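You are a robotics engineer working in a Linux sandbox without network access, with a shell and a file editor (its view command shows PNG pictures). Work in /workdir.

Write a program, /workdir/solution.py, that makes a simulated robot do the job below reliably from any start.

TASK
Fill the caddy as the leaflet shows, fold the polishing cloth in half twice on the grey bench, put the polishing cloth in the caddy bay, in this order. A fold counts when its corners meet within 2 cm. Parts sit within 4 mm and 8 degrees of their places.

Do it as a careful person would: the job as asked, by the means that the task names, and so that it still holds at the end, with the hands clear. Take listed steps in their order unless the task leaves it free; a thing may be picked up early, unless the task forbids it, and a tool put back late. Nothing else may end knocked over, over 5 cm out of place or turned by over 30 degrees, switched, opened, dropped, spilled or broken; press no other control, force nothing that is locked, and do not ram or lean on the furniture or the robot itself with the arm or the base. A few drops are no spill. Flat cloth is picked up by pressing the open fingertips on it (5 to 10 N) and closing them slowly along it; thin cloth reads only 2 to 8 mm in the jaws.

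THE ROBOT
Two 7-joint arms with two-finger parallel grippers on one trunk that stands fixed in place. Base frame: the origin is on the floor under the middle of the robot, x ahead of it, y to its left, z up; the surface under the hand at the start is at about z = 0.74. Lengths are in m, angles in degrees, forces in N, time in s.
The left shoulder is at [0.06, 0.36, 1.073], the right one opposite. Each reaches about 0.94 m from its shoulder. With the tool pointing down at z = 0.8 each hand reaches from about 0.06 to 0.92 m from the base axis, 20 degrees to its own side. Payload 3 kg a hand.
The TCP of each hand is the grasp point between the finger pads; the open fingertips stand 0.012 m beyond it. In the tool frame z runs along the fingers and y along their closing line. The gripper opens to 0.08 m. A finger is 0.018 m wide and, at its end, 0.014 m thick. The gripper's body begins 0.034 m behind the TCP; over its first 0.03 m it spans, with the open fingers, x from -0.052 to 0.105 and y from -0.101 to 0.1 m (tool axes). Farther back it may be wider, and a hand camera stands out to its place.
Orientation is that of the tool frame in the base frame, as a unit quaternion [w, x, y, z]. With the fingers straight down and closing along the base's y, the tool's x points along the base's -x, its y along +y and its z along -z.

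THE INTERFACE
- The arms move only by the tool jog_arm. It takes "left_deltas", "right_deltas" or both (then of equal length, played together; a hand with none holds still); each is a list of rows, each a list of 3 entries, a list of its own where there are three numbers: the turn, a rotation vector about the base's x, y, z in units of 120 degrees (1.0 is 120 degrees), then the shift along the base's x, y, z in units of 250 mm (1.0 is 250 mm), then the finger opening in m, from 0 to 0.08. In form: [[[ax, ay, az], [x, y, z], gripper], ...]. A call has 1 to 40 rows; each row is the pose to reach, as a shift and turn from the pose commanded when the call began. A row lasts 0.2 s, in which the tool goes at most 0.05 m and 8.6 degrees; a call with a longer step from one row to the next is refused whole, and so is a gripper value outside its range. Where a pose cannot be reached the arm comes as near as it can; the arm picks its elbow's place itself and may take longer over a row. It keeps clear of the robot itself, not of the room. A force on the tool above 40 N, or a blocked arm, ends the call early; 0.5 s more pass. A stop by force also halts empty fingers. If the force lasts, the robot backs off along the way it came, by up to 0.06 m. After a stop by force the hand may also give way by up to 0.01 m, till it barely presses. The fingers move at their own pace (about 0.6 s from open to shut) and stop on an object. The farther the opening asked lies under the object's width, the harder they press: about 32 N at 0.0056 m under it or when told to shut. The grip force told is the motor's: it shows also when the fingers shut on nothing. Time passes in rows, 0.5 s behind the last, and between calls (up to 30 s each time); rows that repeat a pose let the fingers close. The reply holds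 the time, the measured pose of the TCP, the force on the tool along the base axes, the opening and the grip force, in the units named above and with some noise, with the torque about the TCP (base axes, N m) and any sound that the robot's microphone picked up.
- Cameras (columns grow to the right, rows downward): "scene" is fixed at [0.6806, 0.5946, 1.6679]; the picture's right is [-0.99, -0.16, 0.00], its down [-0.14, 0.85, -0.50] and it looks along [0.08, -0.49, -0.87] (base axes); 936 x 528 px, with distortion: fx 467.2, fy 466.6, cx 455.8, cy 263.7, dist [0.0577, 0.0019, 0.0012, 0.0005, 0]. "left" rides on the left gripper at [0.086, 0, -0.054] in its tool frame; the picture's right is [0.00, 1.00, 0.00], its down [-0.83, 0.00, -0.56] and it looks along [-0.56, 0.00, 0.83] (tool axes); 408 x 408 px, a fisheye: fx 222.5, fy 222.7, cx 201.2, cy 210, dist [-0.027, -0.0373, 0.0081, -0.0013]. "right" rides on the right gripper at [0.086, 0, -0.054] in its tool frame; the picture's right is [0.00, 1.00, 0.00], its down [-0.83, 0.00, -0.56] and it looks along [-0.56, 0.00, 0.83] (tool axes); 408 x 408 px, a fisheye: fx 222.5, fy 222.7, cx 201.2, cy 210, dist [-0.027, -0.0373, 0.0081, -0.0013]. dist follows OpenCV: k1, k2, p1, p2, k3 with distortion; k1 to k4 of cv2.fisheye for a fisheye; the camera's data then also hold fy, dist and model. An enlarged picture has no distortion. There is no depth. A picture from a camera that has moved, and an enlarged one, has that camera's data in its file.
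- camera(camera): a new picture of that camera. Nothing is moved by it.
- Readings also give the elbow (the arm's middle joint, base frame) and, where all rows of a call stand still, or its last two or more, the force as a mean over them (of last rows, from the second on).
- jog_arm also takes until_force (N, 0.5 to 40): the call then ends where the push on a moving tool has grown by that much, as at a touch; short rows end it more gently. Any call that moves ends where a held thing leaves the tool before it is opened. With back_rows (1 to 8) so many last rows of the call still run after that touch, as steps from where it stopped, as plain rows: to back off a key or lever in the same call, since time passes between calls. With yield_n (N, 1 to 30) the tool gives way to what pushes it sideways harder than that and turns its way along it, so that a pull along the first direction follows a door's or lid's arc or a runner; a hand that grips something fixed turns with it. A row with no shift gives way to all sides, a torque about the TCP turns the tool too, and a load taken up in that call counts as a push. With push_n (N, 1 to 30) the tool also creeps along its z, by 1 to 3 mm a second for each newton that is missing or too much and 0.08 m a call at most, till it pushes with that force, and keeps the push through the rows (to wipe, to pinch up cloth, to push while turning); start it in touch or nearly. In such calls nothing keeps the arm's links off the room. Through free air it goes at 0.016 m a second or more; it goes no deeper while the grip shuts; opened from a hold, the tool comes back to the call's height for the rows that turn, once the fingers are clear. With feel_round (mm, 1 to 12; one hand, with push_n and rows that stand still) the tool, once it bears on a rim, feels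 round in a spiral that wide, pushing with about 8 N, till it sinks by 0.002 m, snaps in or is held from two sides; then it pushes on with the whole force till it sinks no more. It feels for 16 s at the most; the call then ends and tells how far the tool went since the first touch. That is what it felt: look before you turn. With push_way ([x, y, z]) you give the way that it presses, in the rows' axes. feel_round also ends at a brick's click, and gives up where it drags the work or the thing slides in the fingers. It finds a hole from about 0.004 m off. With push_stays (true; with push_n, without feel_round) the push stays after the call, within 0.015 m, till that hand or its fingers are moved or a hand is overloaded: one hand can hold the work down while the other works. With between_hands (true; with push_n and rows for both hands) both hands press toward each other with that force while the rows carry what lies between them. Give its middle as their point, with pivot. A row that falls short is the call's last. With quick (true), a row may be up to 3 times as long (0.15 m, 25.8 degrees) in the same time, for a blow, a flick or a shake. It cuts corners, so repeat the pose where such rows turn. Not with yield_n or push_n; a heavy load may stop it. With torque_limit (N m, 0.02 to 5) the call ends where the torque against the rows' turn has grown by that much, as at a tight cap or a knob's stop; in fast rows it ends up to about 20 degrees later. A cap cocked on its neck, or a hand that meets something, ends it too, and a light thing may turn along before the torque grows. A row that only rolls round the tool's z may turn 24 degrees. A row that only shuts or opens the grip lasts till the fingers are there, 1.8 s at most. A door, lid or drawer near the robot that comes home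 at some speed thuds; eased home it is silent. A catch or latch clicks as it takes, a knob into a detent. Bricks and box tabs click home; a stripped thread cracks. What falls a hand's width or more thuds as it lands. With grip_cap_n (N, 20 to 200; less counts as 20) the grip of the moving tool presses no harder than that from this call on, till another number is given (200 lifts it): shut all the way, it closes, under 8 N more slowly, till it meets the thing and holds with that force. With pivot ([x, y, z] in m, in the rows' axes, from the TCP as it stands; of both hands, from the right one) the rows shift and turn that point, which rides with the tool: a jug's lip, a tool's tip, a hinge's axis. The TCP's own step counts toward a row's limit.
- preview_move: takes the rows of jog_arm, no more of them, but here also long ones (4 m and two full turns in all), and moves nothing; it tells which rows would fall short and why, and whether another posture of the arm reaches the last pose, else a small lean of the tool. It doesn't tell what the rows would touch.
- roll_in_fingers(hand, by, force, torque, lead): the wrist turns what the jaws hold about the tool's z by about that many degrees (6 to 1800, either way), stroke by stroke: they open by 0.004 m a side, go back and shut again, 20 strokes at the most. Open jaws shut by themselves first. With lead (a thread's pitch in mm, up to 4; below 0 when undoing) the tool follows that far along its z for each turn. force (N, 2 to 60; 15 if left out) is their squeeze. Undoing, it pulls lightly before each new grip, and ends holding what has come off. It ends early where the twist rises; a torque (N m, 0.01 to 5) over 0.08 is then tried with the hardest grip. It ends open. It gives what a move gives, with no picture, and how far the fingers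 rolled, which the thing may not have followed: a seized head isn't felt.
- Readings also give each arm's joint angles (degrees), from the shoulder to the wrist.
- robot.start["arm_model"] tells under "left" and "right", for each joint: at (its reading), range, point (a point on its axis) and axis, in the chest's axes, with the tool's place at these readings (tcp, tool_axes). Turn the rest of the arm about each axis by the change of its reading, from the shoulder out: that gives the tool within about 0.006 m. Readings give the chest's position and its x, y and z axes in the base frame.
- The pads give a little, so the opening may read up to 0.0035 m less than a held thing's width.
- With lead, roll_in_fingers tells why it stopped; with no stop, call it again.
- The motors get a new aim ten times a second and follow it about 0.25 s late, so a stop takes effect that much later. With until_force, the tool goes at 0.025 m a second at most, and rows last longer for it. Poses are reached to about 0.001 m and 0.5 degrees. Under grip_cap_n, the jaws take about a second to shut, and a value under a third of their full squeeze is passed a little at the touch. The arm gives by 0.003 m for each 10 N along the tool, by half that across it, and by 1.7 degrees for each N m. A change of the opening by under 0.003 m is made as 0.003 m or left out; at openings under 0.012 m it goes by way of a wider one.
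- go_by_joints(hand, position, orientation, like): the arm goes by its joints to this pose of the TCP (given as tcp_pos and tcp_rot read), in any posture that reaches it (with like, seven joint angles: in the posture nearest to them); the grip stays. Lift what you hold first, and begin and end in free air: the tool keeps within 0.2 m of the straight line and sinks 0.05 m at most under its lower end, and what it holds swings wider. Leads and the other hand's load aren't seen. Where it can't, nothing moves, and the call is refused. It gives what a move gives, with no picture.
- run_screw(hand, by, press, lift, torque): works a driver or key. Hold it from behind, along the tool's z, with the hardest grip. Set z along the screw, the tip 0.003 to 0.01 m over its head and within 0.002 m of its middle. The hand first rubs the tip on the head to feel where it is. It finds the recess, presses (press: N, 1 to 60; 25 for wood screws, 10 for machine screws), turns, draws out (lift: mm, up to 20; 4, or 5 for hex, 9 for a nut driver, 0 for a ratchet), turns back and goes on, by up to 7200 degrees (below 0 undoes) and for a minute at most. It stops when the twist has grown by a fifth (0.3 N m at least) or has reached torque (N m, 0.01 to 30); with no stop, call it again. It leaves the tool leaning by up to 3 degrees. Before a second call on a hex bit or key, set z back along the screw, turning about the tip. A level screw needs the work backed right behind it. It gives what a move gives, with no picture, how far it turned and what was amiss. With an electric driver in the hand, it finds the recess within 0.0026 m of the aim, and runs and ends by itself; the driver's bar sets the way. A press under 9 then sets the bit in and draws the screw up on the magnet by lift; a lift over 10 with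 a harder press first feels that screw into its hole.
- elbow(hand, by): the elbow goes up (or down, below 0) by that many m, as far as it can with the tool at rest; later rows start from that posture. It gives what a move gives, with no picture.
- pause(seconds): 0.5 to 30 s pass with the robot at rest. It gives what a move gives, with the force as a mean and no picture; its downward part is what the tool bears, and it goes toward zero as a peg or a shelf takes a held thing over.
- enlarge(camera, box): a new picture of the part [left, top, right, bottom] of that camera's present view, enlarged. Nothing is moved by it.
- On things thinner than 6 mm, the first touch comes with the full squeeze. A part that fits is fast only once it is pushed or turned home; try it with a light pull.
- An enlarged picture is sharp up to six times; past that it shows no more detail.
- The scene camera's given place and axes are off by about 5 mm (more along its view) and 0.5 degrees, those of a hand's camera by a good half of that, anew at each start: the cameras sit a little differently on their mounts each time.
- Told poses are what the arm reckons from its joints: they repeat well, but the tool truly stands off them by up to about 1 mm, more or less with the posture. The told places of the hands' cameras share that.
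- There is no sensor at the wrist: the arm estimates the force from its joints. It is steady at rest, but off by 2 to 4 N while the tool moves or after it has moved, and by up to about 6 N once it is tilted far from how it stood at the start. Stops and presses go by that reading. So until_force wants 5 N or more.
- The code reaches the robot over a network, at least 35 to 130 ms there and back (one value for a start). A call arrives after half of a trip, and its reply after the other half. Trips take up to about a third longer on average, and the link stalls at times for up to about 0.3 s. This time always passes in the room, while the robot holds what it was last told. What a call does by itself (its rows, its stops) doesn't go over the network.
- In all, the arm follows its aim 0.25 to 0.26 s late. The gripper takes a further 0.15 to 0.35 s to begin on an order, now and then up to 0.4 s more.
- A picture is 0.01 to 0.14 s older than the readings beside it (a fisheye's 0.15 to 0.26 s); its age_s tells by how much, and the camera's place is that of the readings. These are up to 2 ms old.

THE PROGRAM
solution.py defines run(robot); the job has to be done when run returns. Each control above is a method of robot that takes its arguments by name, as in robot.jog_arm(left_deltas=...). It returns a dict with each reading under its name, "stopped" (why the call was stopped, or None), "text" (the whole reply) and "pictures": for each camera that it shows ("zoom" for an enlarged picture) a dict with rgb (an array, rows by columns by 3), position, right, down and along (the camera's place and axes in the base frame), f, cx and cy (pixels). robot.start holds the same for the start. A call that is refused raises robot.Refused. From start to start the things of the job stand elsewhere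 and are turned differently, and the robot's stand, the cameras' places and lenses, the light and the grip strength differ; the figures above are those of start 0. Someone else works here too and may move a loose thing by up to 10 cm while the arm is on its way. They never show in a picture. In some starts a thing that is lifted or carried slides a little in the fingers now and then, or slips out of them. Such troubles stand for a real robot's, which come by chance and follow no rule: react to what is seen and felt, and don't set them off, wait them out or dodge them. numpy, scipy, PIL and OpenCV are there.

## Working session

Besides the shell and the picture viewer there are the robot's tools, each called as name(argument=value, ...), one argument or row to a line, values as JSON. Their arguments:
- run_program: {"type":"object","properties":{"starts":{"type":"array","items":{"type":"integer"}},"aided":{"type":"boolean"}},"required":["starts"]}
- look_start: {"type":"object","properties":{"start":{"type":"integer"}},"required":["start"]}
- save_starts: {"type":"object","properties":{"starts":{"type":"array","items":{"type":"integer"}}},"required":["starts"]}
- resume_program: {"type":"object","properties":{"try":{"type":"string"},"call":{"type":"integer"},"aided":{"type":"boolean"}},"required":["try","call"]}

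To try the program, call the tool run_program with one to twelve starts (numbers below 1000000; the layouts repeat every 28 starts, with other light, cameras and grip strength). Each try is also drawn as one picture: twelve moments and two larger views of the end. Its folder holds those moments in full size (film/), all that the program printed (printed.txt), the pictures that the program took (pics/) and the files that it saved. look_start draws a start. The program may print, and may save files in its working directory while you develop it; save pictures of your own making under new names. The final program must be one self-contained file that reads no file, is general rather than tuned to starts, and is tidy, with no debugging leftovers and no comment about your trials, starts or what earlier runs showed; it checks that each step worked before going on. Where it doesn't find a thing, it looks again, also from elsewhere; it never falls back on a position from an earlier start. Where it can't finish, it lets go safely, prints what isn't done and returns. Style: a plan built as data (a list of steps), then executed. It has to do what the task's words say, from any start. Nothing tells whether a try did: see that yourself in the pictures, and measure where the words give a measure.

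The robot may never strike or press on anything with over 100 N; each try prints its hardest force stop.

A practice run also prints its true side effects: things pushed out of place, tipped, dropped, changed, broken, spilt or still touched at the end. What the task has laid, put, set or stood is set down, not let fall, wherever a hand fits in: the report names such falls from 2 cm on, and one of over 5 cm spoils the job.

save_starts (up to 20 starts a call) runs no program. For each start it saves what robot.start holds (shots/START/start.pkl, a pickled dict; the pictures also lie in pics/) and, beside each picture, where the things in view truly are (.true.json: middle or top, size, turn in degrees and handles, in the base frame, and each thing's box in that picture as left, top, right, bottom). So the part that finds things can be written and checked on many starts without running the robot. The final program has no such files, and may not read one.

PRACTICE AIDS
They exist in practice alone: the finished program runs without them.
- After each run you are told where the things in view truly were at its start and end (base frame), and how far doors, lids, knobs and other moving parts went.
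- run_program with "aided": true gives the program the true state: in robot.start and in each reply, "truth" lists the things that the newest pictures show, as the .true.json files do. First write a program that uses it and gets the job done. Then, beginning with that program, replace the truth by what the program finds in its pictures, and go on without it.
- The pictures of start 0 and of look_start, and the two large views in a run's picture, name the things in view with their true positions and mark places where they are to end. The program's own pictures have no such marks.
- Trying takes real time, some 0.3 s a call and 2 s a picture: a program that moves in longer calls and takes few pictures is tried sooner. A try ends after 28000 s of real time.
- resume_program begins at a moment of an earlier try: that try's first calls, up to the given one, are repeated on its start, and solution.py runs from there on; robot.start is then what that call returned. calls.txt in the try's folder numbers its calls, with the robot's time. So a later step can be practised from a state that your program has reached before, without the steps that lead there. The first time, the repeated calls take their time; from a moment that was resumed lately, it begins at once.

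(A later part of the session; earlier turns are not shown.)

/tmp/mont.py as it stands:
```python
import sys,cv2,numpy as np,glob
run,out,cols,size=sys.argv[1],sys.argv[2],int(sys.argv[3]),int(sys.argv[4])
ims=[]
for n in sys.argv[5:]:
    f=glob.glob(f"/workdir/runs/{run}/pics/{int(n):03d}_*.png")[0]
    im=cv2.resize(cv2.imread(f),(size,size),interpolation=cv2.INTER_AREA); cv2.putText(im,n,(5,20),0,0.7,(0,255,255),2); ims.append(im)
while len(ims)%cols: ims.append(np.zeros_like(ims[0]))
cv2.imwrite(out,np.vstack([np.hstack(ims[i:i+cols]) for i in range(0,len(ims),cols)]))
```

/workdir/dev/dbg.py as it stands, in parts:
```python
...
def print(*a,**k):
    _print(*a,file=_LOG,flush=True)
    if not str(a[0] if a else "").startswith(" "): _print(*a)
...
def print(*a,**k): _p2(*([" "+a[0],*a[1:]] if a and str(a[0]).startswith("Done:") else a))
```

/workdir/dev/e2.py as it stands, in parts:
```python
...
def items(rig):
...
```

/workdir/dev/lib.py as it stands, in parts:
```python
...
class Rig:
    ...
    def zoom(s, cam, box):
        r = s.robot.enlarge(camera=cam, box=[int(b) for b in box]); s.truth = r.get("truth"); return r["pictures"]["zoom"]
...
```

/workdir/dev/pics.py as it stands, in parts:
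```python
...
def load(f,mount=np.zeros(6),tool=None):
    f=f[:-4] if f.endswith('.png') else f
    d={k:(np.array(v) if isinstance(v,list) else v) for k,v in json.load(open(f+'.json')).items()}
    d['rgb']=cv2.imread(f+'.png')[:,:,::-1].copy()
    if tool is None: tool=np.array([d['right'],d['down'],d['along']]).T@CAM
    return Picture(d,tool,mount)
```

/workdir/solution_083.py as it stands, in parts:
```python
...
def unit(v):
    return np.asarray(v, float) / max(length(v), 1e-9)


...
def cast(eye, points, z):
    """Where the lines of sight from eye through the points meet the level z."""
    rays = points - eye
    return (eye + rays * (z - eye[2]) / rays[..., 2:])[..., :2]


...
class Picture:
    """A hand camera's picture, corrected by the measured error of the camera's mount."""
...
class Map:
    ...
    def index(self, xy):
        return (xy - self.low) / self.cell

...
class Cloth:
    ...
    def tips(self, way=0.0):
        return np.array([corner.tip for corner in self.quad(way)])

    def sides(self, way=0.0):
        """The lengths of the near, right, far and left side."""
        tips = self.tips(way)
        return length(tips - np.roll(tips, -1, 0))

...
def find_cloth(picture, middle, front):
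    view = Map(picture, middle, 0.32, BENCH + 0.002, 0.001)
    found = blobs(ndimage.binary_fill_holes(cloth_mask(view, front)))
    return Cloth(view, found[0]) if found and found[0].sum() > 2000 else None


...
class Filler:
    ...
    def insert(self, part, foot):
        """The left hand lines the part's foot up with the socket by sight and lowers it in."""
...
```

View /workdir/runs/083_start1051/film.png

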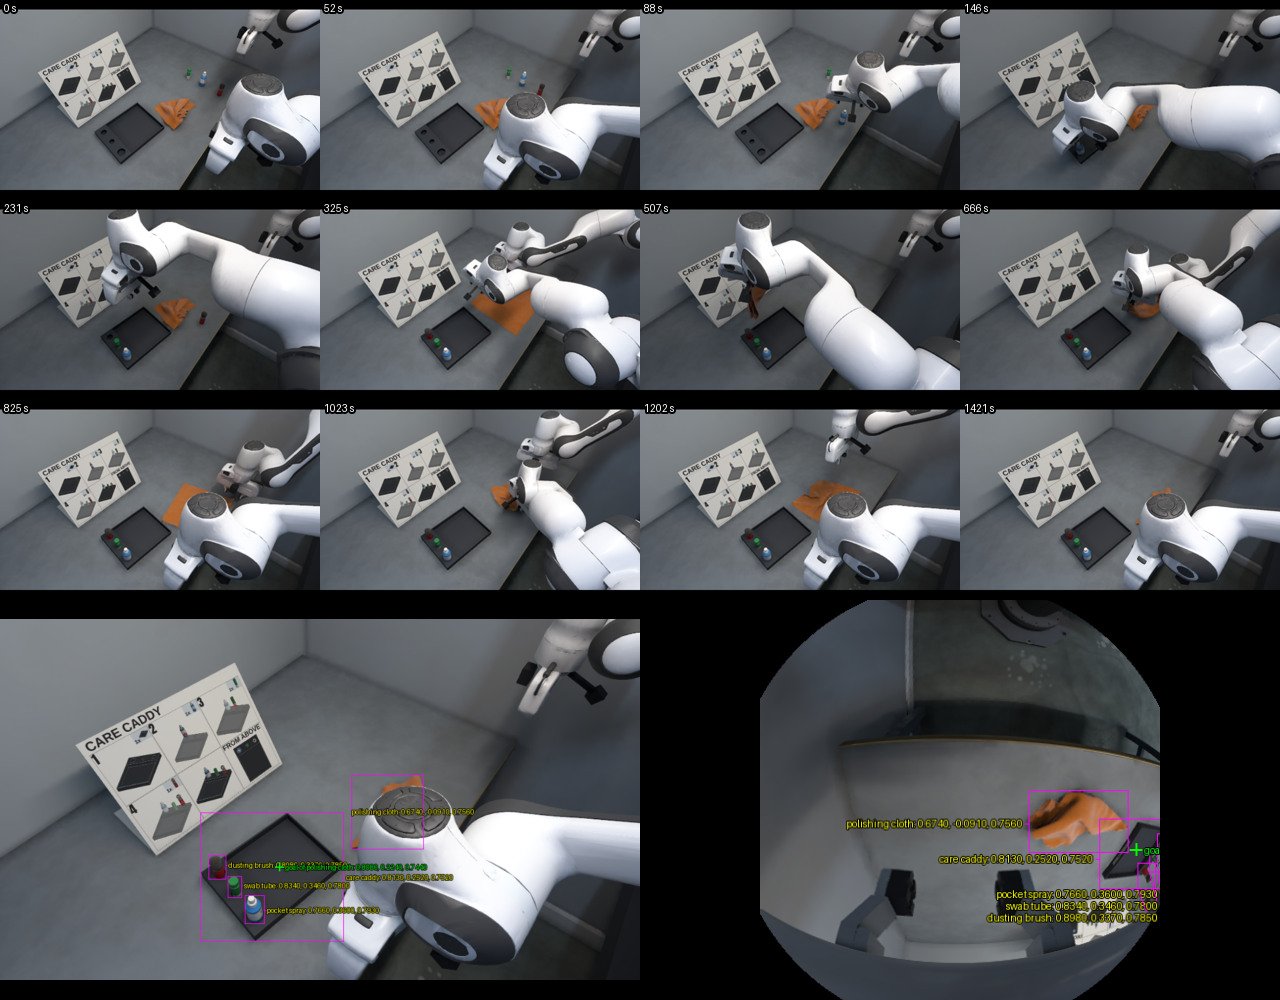

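```bash
cd /workdir; sed -n 296,346p runs/083_start1051/calls.txt | cut -c1-140; python3 /tmp/mont.py 083_start1051 /tmp/m.png 4 400 277 285 296 312 316 318 321 323 326 333 335 337
```

```text
296 477.4 s enlarge
297 480.5 s jog_arm
298 483.1 s jog_arm
299 483.1 s camera
300 486.0 s jog_arm
301 488.4 s jog_arm
302 490.9 s go_by_joints
303 492.5 s jog_arm
304 492.6 s camera
305 493.7 s jog_arm
306 494.5 s jog_arm
307 495.8 s jog_arm
308 497.1 s jog_arm
309 498.2 s jog_arm
310 501.8 s jog_arm
311 506.5 s jog_arm
312 506.6 s camera
313 509.2 s jog_arm
314 511.4 s jog_arm
315 512.4 s elbow
316 512.5 s camera
317 517.4 s jog_arm
318 517.4 s camera
319 519.7 s jog_arm
320 521.9 s jog_arm
321 521.9 s camera
322 527.2 s jog_arm
323 527.2 s camera
324 529.8 s jog_arm
325 532.0 s jog_arm
326 532.0 s camera
327 539.1 s jog_arm
328 540.5 s jog_arm
329 542.6 s jog_arm
330 543.5 s jog_arm
331 545.1 s jog_arm
332 547.2 s jog_arm
333 547.3 s camera
334 549.8 s jog_arm
335 549.9 s enlarge
336 551.8 s jog_arm
337 551.8 s enlarge
338 553.0 s jog_arm
339 554.2 s jog_arm
340 555.5 s jog_arm
341 555.6 s enlarge
342 558.3 s jog_arm
343 558.4 s camera
344 559.7 s jog_arm
345 561.7 s jog_arm
346 567.4 s jog_armTraceback (most recent call last):
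  File "/tmp/mont.py", line 5, in <module>
    f=glob.glob(f"/workdir/runs/{run}/pics/{int(n):03d}_*.png")[0]
      ~~~~~~~~~~~~~~~~~~~~~~~~~~~~~~~~~~~~~~~~~~~~~~~~~~~~~~~~~^^^
IndexError: list index out of range
```

View /tmp/m.png

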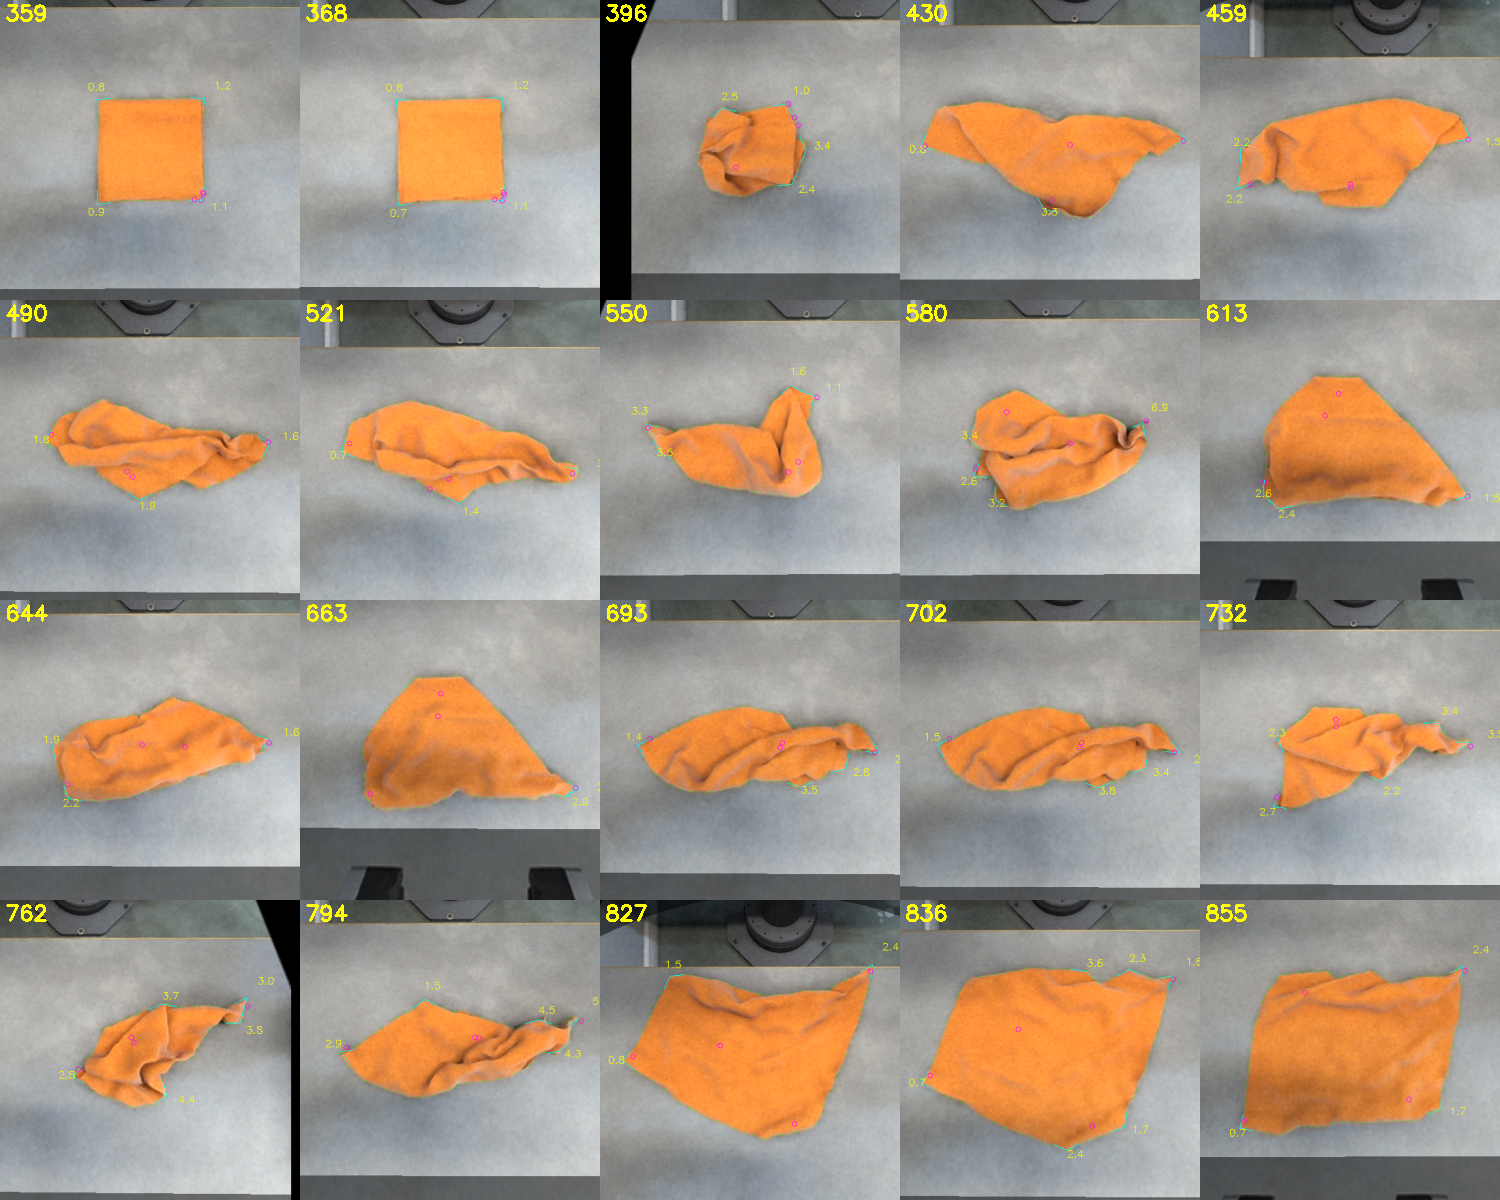

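```bash
cd /workdir; ls runs/083_start1051/pics | grep png | tr '\n' ' '
```

```text
000_left.png 000_right.png 000_scene.png 003_right.png 006_right.png 008_right.png 012_right.png 014_right.png 018_right.png 024_left.png 027_left.png 030_left.png 033_left.png 037_left.png 044_left.png 047_right.png 052_right.png 062_right.png 068_left.png 073_left.png 076_left.png 083_zoom.png 088_zoom.png 094_left.png 097_left.png 100_left.png 102_right.png 104_right.png 114_right.png 120_left.png 124_left.png 126_left.png 134_zoom.png 139_left.png 142_left.png 144_left.png 147_right.png 149_right.png 158_right.png 164_left.png 167_left.png 169_left.png 181_left.png 183_left.png 190_zoom.png 196_left.png 199_left.png 202_left.png 204_zoom.png 207_left.png 217_zoom.png 222_left.png 229_zoom.png 231_right.png 250_zoom.png 252_zoom.png 257_left.png 273_zoom.png 275_zoom.png 280_right.png 288_zoom.png 295_left.png 302_zoom.png 303_zoom.png 316_zoom.png 318_zoom.png 320_right.png 327_zoom.png 329_right.png 339_zoom.png 342_left.png 347_left.png 356_left.png 360_left.png 362_left.png 365_left.png 367_left.png 370_left.png 378_left.png 380_zoom.png 382_zoom.png 386_zoom.png 388_left.png 403_zoom.png 406_right.png 414_zoom.png 417_zoom.png 420_zoom.png 423_zoom.png 433_zoom.png 437_left.png 444_zoom.png 447_right.png 464_zoom.png 467_left.png 484_zoom.png 488_right.png 504_zoom.png 507_right.png 515_zoom.png 518_left.png 535_zoom.png 538_right.png 545_zoom.png 548_right.png 554_zoom.png 573_zoom.png 575_right.png 582_zoom.png 585_right.png 593_zoom.png 596_right.png 603_zoom.png 606_left.png 623_zoom.png 626_right.png 633_zoom.png 636_zoom.png 639_zoom.png 642_zoom.png 645_left.png 662_zoom.png 665_right.png 672_zoom.png 676_left.png 693_zoom.png 696_right.png 703_zoom.png 707_left.png 724_zoom.png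 727_right.png 734_zoom.png 736_right.png 744_zoom.png 746_right.png 752_zoom.png 770_zoom.png 772_right.png 780_zoom.png 783_left.png 800_zoom.png 802_right.png 810_zoom.png 812_right.png 820_zoom.png 825_left.png 841_zoom.png 845_left.png 852_zoom.png 855_zoom.png 858_zoom.png 861_zoom.png 
```

```bash
cd /workdir; python3 /tmp/mont.py 083_start1051 /tmp/m.png 4 400 318 327 339 356 360 362 365 367 370 378 380 382
```

```text
(no output)
```

View /tmp/m.png

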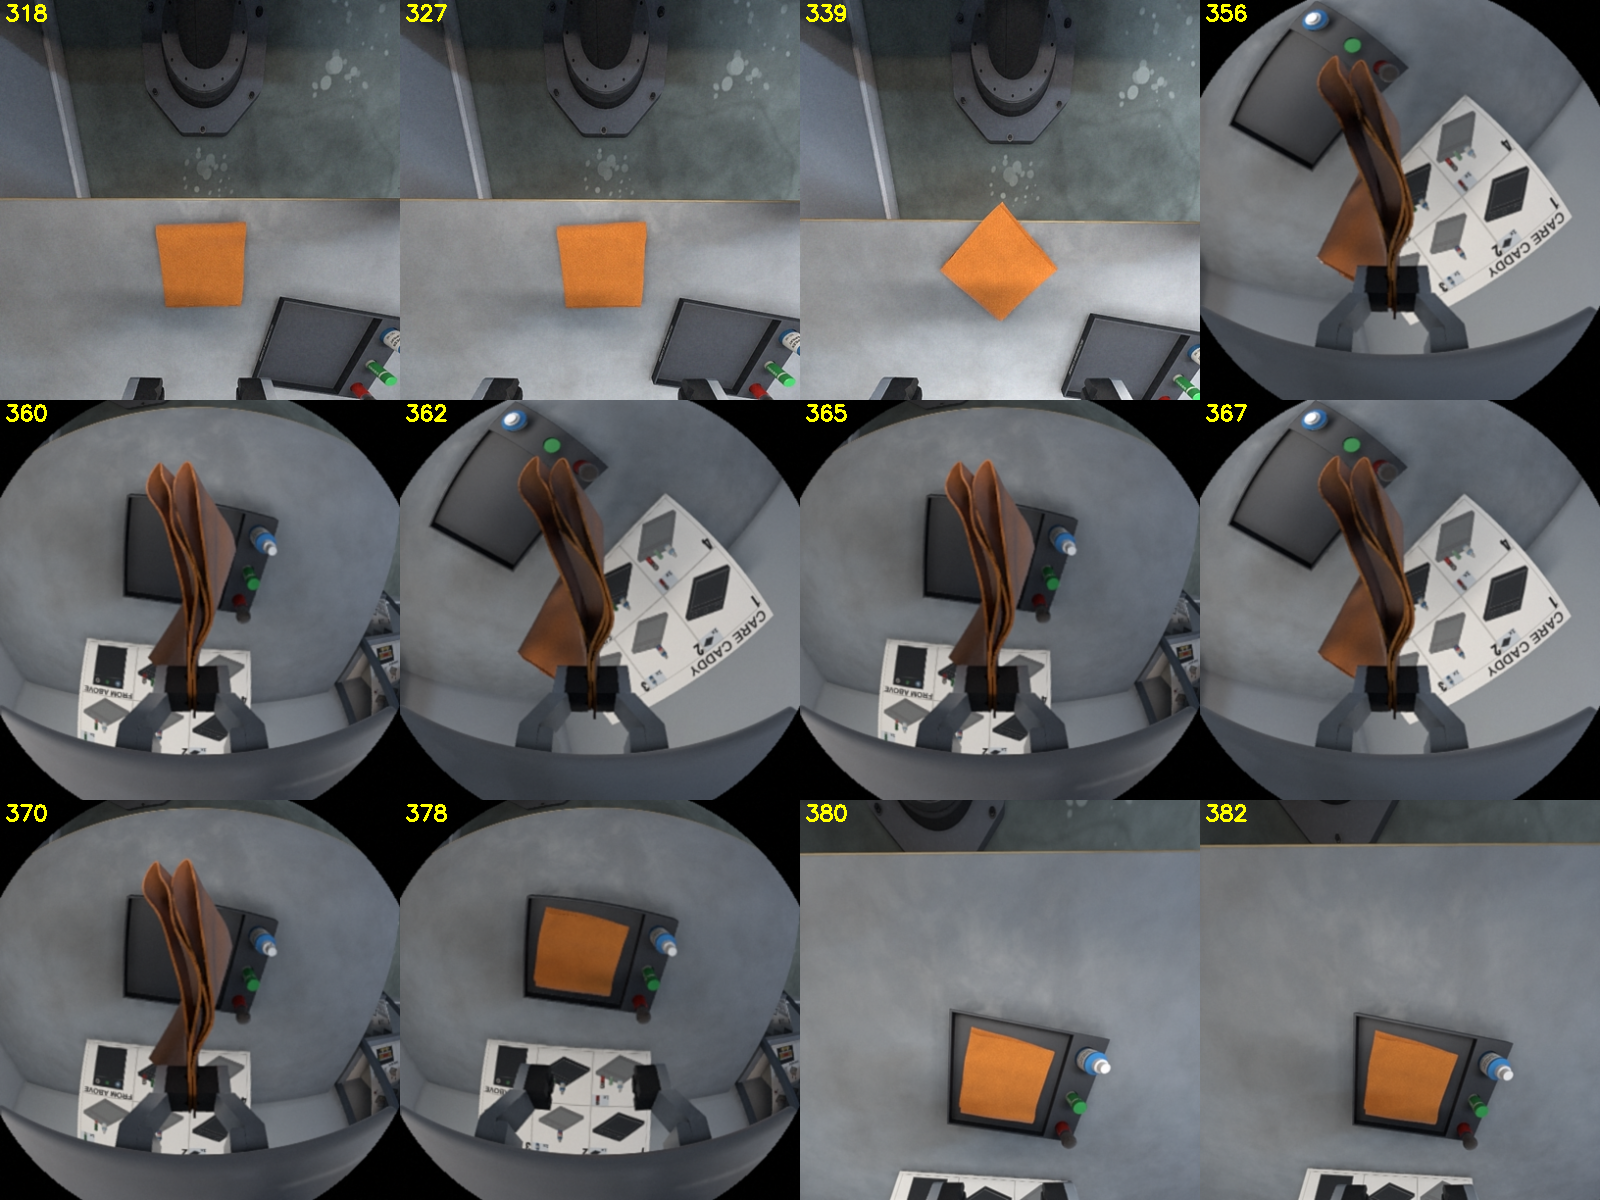

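```bash
cd /workdir; cat dev/mk.sh; cat dev/dbg.py | head -80; cat dev/t5.py; cat runs/083_start1051/pics/380_zoom.json
```

```text
#!/bin/bash
cd /workdir; cat src/[a-z]_*.py "$@" > solution.py; python3 -c "import ast;ast.parse(open('/workdir/solution.py').read())"

# ======== debugging overlay
import time as _time, pickle as _pickle, traceback as _tb
_LOG=open("log.txt","w"); _print=print
def print(*a,**k):
    _print(*a,file=_LOG,flush=True)
    if not str(a[0] if a else "").startswith(" "): _print(*a)
class Spy:
    def __init__(s, robot): s._r=robot; s.start=robot.start; s.Refused=robot.Refused; s.truth={t["name"]:t for t in robot.start.get("truth") or []}; s.n=0; s.base=0; s.t0=_time.time(); s.quiet=False
    def __getattr__(s, name):
        f=getattr(s._r,name)
        def call(**k):
            try: r=f(**k); s.n+=1
            except s.Refused as e: print("  REFUSED",name,str(e)[:200]); raise
            new={t["name"]:t for t in r.get("truth") or []}; s.fresh=new or getattr(s,"fresh",{}); s.truth.update(new)
            if name=="jog_arm":
                hs=[h for h in HANDS if h+"_deltas" in k]; o={a:b for a,b in k.items() if "deltas" not in a}
                print(f"  #{s.n+s.base} t={r['t']} real={_time.time()-s.t0:.0f} n={len(k[hs[0]+'_deltas'])}",o or ""," | ".join(f"{h[0]} {r[h+'_tcp_pos']} F{r[h+'_force']} w{r[h+'_grip_width']} ey{r[h+'_elbow'][1]:.2f} q3 {r[h+'_joint angles'][2]:.0f}" for h in hs),(r["stopped"] or "")[:110],*[l[:160] for l in r["text"].split("\n") if not l.startswith(("t:","left_","right_","chest","stopped","left joints","right joints"))])
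            elif name=="go_by_joints": h=k["hand"]; print(f"  #{s.n+s.base} joints {h}",np.round(k["like"]).tolist(),"->",r[h+"_joint angles"],r[h+"_tcp_pos"],r["stopped"] or "")
            else: print(f"  #{s.n+s.base} {name}",k if name!="preview_move" else r["text"][:200])
            return r
        return call
def _show(x):
    if isinstance(x,np.ndarray): return str(x.round(4).tolist()) if x.size<20 else f"<{x.shape}>"
    if isinstance(x,(Sighting,Caddy)): return str({k:_show(v) for k,v in vars(x).items()})
    if isinstance(x,Part): return x.name
    if isinstance(x,(tuple,list)): return "("+", ".join(map(_show,x))+")"
    if isinstance(x,float): return f"{x:.4f}"
    return repr(x) if isinstance(x,(int,str,bool,np.bool_,type(None))) else type(x).__name__
def _log(name):
    f=globals()[name]
    def g(*a,**k):
        r=f(*a,**k); extra=""
        part=next((x for x in a if isinstance(x,Part)),None); T=SPY.truth
        if name=="find_part" and r is None: return r
        if name in("find_part","find_foot","find_again","off_middle") and part.name in T: t=T[part.name]; extra=f"TRUE {t['centre']} tilt {t['tilt']} z {t['foot_top_z']}"
        if name=="find_caddy" and "care caddy" in T: extra=f"TRUE {T['care caddy']['centre']} {T['care caddy']['yaw']}"
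        print("   >",name,part.name if part else "",_show(a[2]) if name in("find_foot","find_socket") else "","->",_show(r),extra); return r
    globals()[name]=g
for _n in ("find_front","fit_mount","find_caddy","find_socket","find_part","find_foot","find_again","off_middle"): _log(_n)
def spy(robot):
    global SPY
    SPY=Spy(robot); return SPY
import os as _os
_CL=[0]
def _truth():
    t=SPY.truth.get("polishing cloth")
    if not t: return None,""
    oc=np.array(t["own_corners"]); d=length(oc[:,None]-oc[None]); pair=lambda a,b,c,e: round(1000*max(d[a,b],d[c,e]))
    return oc,f"TRUE {(oc*1000).round().astype(int).tolist()} top {t['top_z']} sides {(1000*length(oc-np.roll(oc,-1,0))).round().astype(int).tolist()} diag {round(1000*d[0,2])},{round(1000*d[1,3])} fold1 {min(pair(0,1,2,3),pair(0,3,1,2))} worst {round(1000*d.max())}"
def _draw(c,truth,half=0.22):
    v=c.view; im=np.ascontiguousarray(np.clip(v.rgb*1.2,0,255)[...,::-1].astype(np.uint8)); im[~v.seen]//=2
    P=lambda xy: tuple(int(round(a)) for a in v.index(np.asarray(xy)[:2])[::-1])
    for p in c.outline[::4]: im[P(p)[::-1]]=(0,255,0)
    for k in c.corners():
        for e in k.edges: cv2.line(im,P(k.tip),P(k.tip+e*0.02),(255,255,0),1)
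        cv2.putText(im,f"{k.flaw:.1f}",P(k.tip-(k.edges.sum(0))*0.014),0,0.5,(0,255,255),1)
    for t in (truth if truth is not None else []): cv2.circle(im,P(t),4,(255,0,255),1)
    cx,cy=P(c.centre); n=int(half/v.cell)
    return np.pad(im,((n,n),(n,n),(0,0)))[cy:cy+2*n,cx:cx+2*n]
_fc=find_cloth
def find_cloth(picture,*a,**k):
    c=_fc(picture,*a,**k); oc,txt=_truth()
    if c is None: print("   > cloth None",txt); return c
    cv2.imwrite(f"c{SPY.n+SPY.base:03d}.png",_draw(c,oc))
    print(f"   > cloth c{SPY.n+SPY.base:03d} whole {c.whole} area {c.area:.4f} tips {(c.tips()*1000).round().astype(int).tolist()} sides {(c.sides()*1000).round().astype(int).tolist()} flaw {[round(float(k.flaw),1) for k in c.quad()]} skew {c.skew*1000:.0f}\n        ",txt)
    return c
def _trace(cls,*names):
    for name in names:
        def wrapd(f,name=name):
            def g(*a,**k):
                print(f" == {name} at call {SPY.n+SPY.base} real {_time.time()-SPY.t0:.0f}",*[x.name for x in a if isinstance(x,Part)]); save_state()
                return f(*a,**k)
            return g
        setattr(cls,name,wrapd(getattr(cls,name)))
STATE={}
def _keep(cls):
    init=cls.__init__
    def g(self,*a): init(self,*a); STATE[cls.__name__]=self
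    cls.__init__=g
_run=run
def run(robot):
    _run(spy(robot)); robot.camera(camera="scene"); print(_truth()[1][-40:],"calls",SPY.n)
{"position": [0.7066, 0.2276, 1.1065], "right": [0.0033, 1.0, -0.0018], "down": [0.8791, -0.0021, 0.4767], "along": [0.4767, -0.0032, -0.8791], "f": 200.3, "cx": 211.5, "cy": 332.9, "age_s": 0.157}
```

```bash
cd /workdir; cat > /tmp/chk.py <<'E'
import sys,json,glob,cv2,numpy as np
sys.path.insert(0,'/workdir')
import solution_083 as S
def pic(run,n):
    f=glob.glob(f"/workdir/runs/{run}/pics/{n:03d}_*.png")[0]
    d=json.load(open(f[:-3]+"json")); d={k:(np.array(v) if k in("position","right","down","along") else v) for k,v in d.items()}
    d["rgb"]=cv2.imread(f)[...,::-1]
    axes=np.array([d["right"],d["down"],d["along"]])
    tool=(np.linalg.inv(S.CAMERA_AXES)@axes).T
    return S.Picture(d,np.eye(3),np.zeros(6)),tool
run="083_start1051"; ims=[]
for n,mid,way in ((316,(0.68,-0.04),0),(318,(0.68,-0.04),0),(327,(0.68,-0.04),0),(380,(0.81,0.22),-10),(382,(0.81,0.22),-10),(386,(0.81,0.22),-10)):
    p,tool=pic(run,n); p.tool=tool
    c=S.find_cloth(p,np.array(mid),0.588)
    print(n,(c.sides(way)*1000).round(1),(c.tips(way)*1000).round().tolist())
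    v=c.view; im=np.clip(v.rgb*1.3,0,255)[...,::-1].astype(np.uint8); cx,cy=v.index(c.centre).astype(int)
    ims.append(cv2.resize(im[cx-110:cx+110,cy-110:cy+110],(500,500),interpolation=cv2.INTER_CUBIC))
cv2.imwrite("/tmp/m.png",np.vstack([np.hstack(ims[:3]),np.hstack(ims[3:])]))
E
python3 /tmp/chk.py; cat > solution.py <<'E'
def run(robot):
    r=robot.camera(camera="left")
    for t in r["truth"]:
        if "cloth" in t["name"]: print(t)
E
```

```text
316 [151.7 147.7 149.4 150.7] [[562.0, 65.0], [568.0, -86.0], [716.0, -80.0], [713.0, 69.0]]
318 [151.7 148.  149.5 150.1] [[563.0, 65.0], [568.0, -87.0], [716.0, -81.0], [713.0, 68.0]]
327 [150.4 146.9 150.5 153. ] [[561.0, 64.0], [569.0, -86.0], [715.0, -82.0], [714.0, 68.0]]
380 [151.7 164.3 157.8 149.5] [[754.0, 312.0], [714.0, 166.0], [874.0, 127.0], [901.0, 283.0]]
382 [151.7 165.6 158.  150.2] [[755.0, 312.0], [714.0, 166.0], [875.0, 127.0], [902.0, 283.0]]
386 [152.2 165.4 158.9 149.8] [[755.0, 312.0], [714.0, 166.0], [875.0, 126.0], [902.0, 283.0]]
```

View /tmp/m.png

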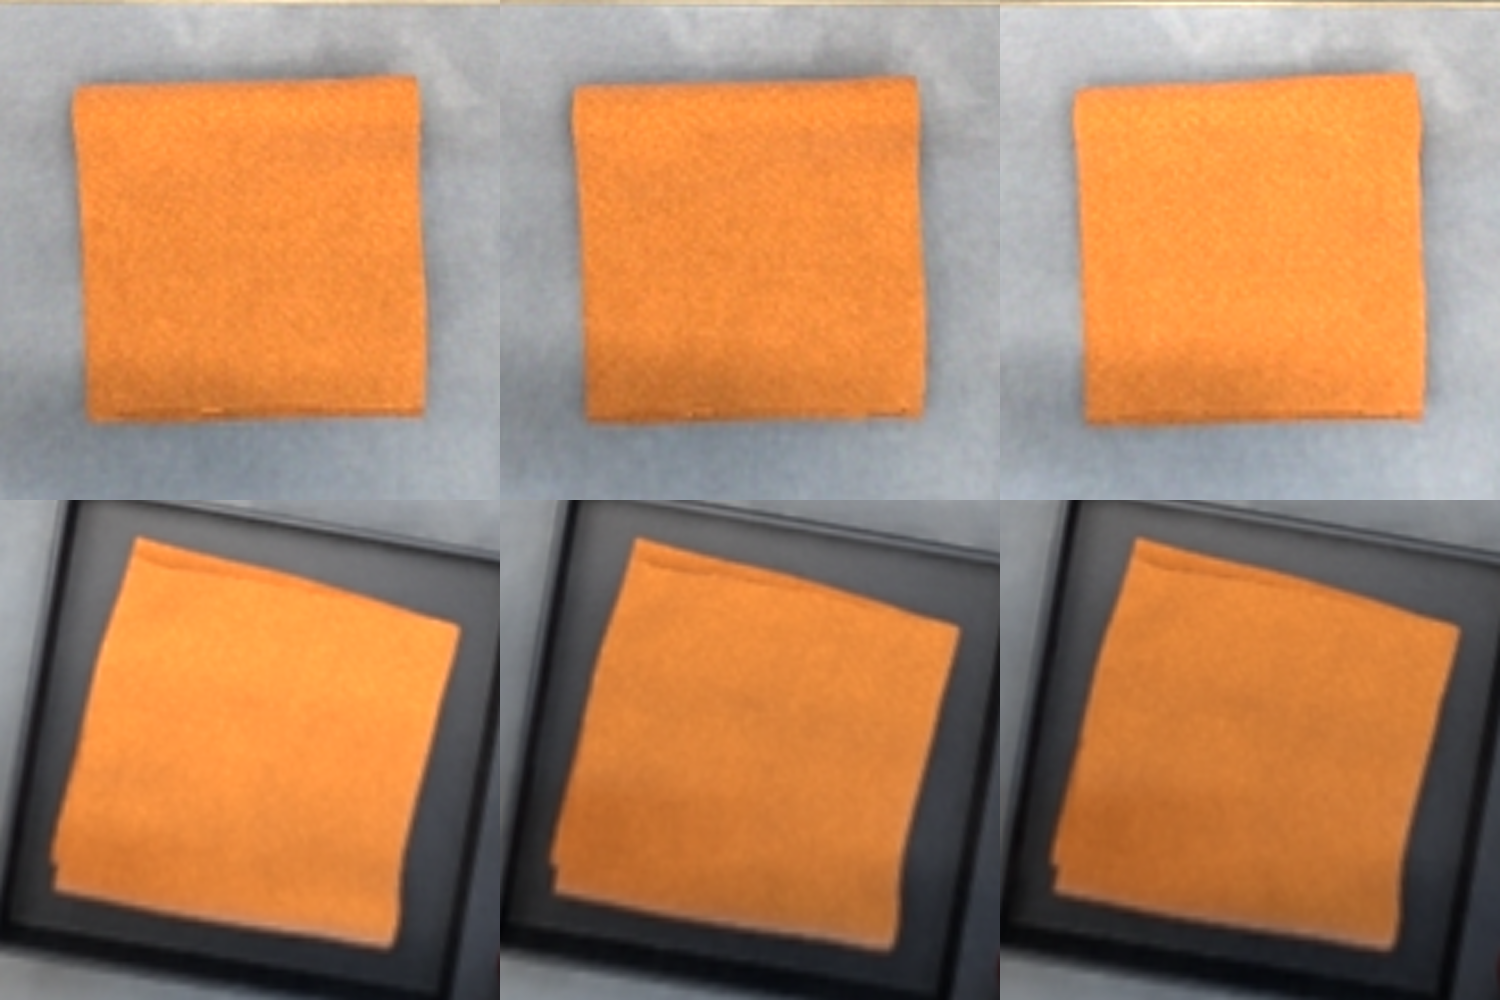

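resume_program(
  try="083_start1051",
  call=333,
  aided=true,
)

```text
start 1051: the program ran to its end; ended at 547 s after 1 calls; force stops 0; side effects: none; picture: runs/084_start1051/film.png
truly, at the start (base frame, m): care caddy middle [0.854, 0.251, 0.752], turned -9.0 degrees; pocket spray middle [0.738, -0.225, 0.789], turned -90.0 degrees; swab tube middle [0.831, -0.225, 0.776], turned -90.0 degrees; dusting brush middle [0.627, -0.216, 0.781], turned -68.0 degrees; polishing cloth middle [0.739, 0.04, 0.754], its own corners [[0.771, 0.109, 0.741], [0.704, 0.051, 0.741], [0.688, -0.073, 0.741], [0.853, 0.072, 0.741]], 28% lying open; grey bench top [0.938, 0.125, 0.74], turned -90.0 degrees; caddy bay top [0.85, 0.223, 0.744], turned -9.0 degrees
truly, at the end (base frame, m): care caddy middle [0.813, 0.252, 0.752], turned -10.0 degrees; pocket spray middle [0.766, 0.36, 0.793], turned -35.0 degrees; swab tube middle [0.834, 0.346, 0.78], turned -6.0 degrees; dusting brush middle [0.898, 0.337, 0.785], turned 7.0 degrees; polishing cloth middle [0.807, 0.22, 0.748], its own corners [[0.718, 0.171, 0.747], [0.727, 0.168, 0.748], [0.726, 0.169, 0.75], [0.729, 0.168, 0.745]], 26% lying open; grey bench top [0.938, 0.125, 0.74], turned -90.0 degrees; caddy bay top [0.808, 0.224, 0.744], turned -10.0 degrees
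{'name': 'polishing cloth', 'centre': [0.807, 0.22, 0.748], 'corners': [[0.718, 0.171, 0.747], [0.867, 0.138, 0.757], [0.891, 0.279, 0.758], [0.758, 0.311, 0.747]], 'top_z': 0.766, 'own_corners': [[0.718, 0.171, 0.747], [0.727, 0.168, 0.748], [0.726, 0.169, 0.75], [0.729, 0.168, 0.745]], 'lies_open': 0.26}
```

```bash
cd /workdir; cat dev/sum.sh; ls runs | awk -F_ '{print $1}' | uniq -c | tail -22 | tr '\n' ';'; ls runs/083_start1040 runs/083_start1040/film; ls runs/083_start1040/pics | grep png | tail -24 | tr '\n' ' '
```

```text
#!/bin/bash
# sum.sh runprefix : fold errors by stage
for r in /workdir/runs/$1_*; do python3 - $r <<'P'
import re,sys
L=open(sys.argv[1]+'/log.txt').read().split('\n'); out=[]; last=''
for i,l in enumerate(L):
    m=re.search(r'^ +TRUE .*fold1 (\d+) worst (\d+)',l)
    if m and 'whole True' in L[i-1]: last=m[2] if int(m[2])<60 else m[1]
    m=re.match(r' == (\w+) at call (\d+)',l)
    if m and m[1] in('fold_again','crease','stow','smooth'): out.append(f"{last} {m[1][:6]}@{m[2]}")
    elif m and m[1] not in('seat','insert','take_next_corner','scoop','settle','lay_out'): out.append(f"{m[1][:6]}@{m[2]}")
    elif l.startswith('Trouble'): out.append('!!'+l.split('): ',1)[1][:44].replace('stopped in row','row'))
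print(sys.argv[1].split('_')[-1],' '.join(out),last)
P
done
      4 063;     12 064;      1 065;      1 066;      1 067;      1 068;      1 069;     12 070;      4 071;      1 072;      1 073;      1 074;      1 075;      1 076;      1 077;      1 078;      6 079;     12 080;      6 081;      1 082;     12 083;      1 084;runs/083_start1040:
calls.txt
film
film.png
pics
printed.txt
solution.py

runs/083_start1040/film:
00_0s.png
01_26s.png
02_52s.png
03_85s.png
04_111s.png
05_145s.png
06_180s.png
07_226s.png
08_284s.png
09_370s.png
10_461s.png
11_568s.png
272_left.png 280_zoom.png 281_zoom.png 294_zoom.png 296_zoom.png 298_right.png 304_zoom.png 306_right.png 317_zoom.png 319_left.png 326_left.png 334_left.png 342_left.png 344_zoom.png 349_left.png 359_left.png 361_zoom.png 366_left.png 376_left.png 378_zoom.png 380_zoom.png 382_left.png 388_left.png 390_zoom.png 
```

```bash
cd /workdir; cat > /tmp/chk2.py <<'E'
import sys,json,glob,cv2,numpy as np
sys.path.insert(0,'/workdir')
import solution_083 as S
def pic(f):
    d=json.load(open(f[:-3]+"json")); d={k:(np.array(v) if k in("position","right","down","along") else v) for k,v in d.items()}
    d["rgb"]=cv2.imread(f)[...,::-1]
    axes=np.array([d["right"],d["down"],d["along"]])
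    p=S.Picture(d,np.eye(3),np.zeros(6)); p.tool=(np.linalg.inv(S.CAMERA_AXES)@axes).T
    return p
ims=[]
for run in sorted(glob.glob("/workdir/runs/08[03]_*")):
    if run.endswith("1051"): continue
    fs=sorted(glob.glob(run+"/pics/*zoom.png"))[-9:]
    out=[]; last=None
    for f in fs:
        p=pic(f)
        if p.eye[2]<1.05: continue
        mid=S.cast(p.eye,(p.eye+p.tool@S.unit([-0.36,0,0.93]))[None],0.74)[0]
        c=S.find_cloth(p,mid,0.0)
        if c is None or c.area>0.03: continue
        out.append(("B" if c.centre[1]>0.15 else "-")+str((c.sides(0)*1000).round().astype(int).tolist())); last=c
    print(run[-4:]," ".join(out).replace(", ",","))
E
python3 /tmp/chk2.py
```

```text
1024 -[154,151,152,145] -[153,149,153,144] -[152,150,151,145] -[153,148,152,149] B[155,155,160,149] B[156,155,160,149] B[155,155,159,149]
1025 -[154,147,150,148] -[154,148,149,147] -[152,149,150,148] -[148,152,149,149] B[157,158,161,153] B[157,159,161,153] B[157,159,160,151]
1026 -[160,152,153,150] -[160,151,152,149] -[157,152,153,152] -[152,155,156,153] B[156,161,161,154] B[156,161,161,154] B[156,160,161,154]
1027 -[157,148,151,143] -[157,150,152,142] -[154,148,152,148] -[152,151,152,150] B[155,160,154,154] B[155,160,153,154] B[155,160,154,155]
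1028 -[157,154,154,149] -[157,156,155,149] -[155,155,155,151] -[152,154,152,156] B[158,153,161,158] B[158,153,161,157] B[158,152,161,157]
1029 -[158,150,152,147] -[158,151,152,147] -[157,151,152,149] -[152,155,151,152] B[154,157,159,152] B[153,157,160,152] B[154,158,160,152]
1030 -[157,153,156,140] -[157,154,155,140] -[154,154,154,147] -[157,148,154,153] -[158,148,154,151] B[153,150,159,155] B[152,150,159,156] B[153,152,159,156]
1031 -[159,150,151,149] -[158,150,151,148] -[155,151,151,151] -[155,154,153,151] B[155,161,164,158] B[155,161,163,159] B[155,162,163,158]
1032 -[157,150,149,143] -[157,150,150,144] -[154,151,149,150] -[153,153,151,150] B[155,161,161,157] B[156,159,162,156] B[155,159,163,156]
1033 -[155,149,150,148] -[155,150,151,149] -[155,150,151,150] -[151,153,151,149] B[158,163,160,158] B[157,163,160,157] B[158,163,160,157]
1034 -[160,153,153,145] -[161,153,154,145] -[157,154,153,152] -[154,153,156,154] B[157,159,163,157] B[157,161,160,158] B[156,159,163,158]
1035 -[161,154,153,148] -[161,154,154,148] -[158,155,153,153] -[157,156,155,153] B[154,161,158,157] B[155,160,157,157] B[155,162,158,156]
1036 -[157,148,149,146] -[157,148,148,147] -[154,149,149,148] -[148,153,154,150] B[149,155,157,150] B[149,155,156,151] B[149,154,157,150]
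1037 -[157,149,154,145] -[156,149,155,146] -[155,150,155,149] -[154,153,153,151] B[160,160,161,153] B[160,160,160,153] B[160,161,160,152]
1038 -[158,151,153,150] -[158,152,154,150] -[156,152,153,153] -[151,155,155,151] B[155,158,152,151] B[155,159,152,151] B[156,159,152,151]
1039 -[158,152,153,146] -[158,151,155,147] -[156,151,154,149] -[151,155,153,153] B[151,158,155,153] B[151,159,155,153] B[151,158,155,153] B[151,158,155,153]
1040 -[158,150,151,146] -[158,150,151,146] -[155,151,151,151] -[151,153,153,150] B[151,152,159,160] B[151,158,154,162] B[153,158,151,160] B[153,158,152,162] B[152,158,150,162]
1041 -[155,148,149,145] -[155,148,149,144] -[151,149,148,149] -[152,152,150,149] -[152,152,150,149] B[157,157,160,154] B[157,157,160,154] B[156,158,159,154]
1042 -[157,151,152,145] -[158,150,153,145] -[156,149,153,151] -[153,154,154,152] B[153,157,155,154] B[153,157,155,154] B[153,156,155,153]
1043 -[156,148,151,148] -[156,148,152,148] -[155,148,151,150] -[151,151,153,149] B[155,158,156,153] B[156,158,157,153] B[155,158,156,152]
1044 -[159,152,153,150] -[159,152,154,148] -[156,152,154,151] -[155,155,153,154] B[154,159,160,155] B[155,159,160,154] B[155,160,159,155]
1045 -[157,148,154,146] -[157,149,153,146] -[155,149,154,148] -[150,154,151,154] B[156,156,159,155] B[155,157,159,155] B[156,157,160,155]
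1046 -[159,150,154,151] -[160,151,154,151] -[156,150,153,152] -[154,155,155,152] B[156,161,158,149] B[157,162,158,148] B[157,162,157,149]
```

```bash
cd /workdir; python3 /tmp/mont.py 083_start1051 /tmp/m.png 6 270 403 414 433 444 464 484 504 515 535 545 554 573 582 593 603 623 642 662 672 693 703 724 734 744 752 770 780 800 810 841
```

```text
(no output)
```

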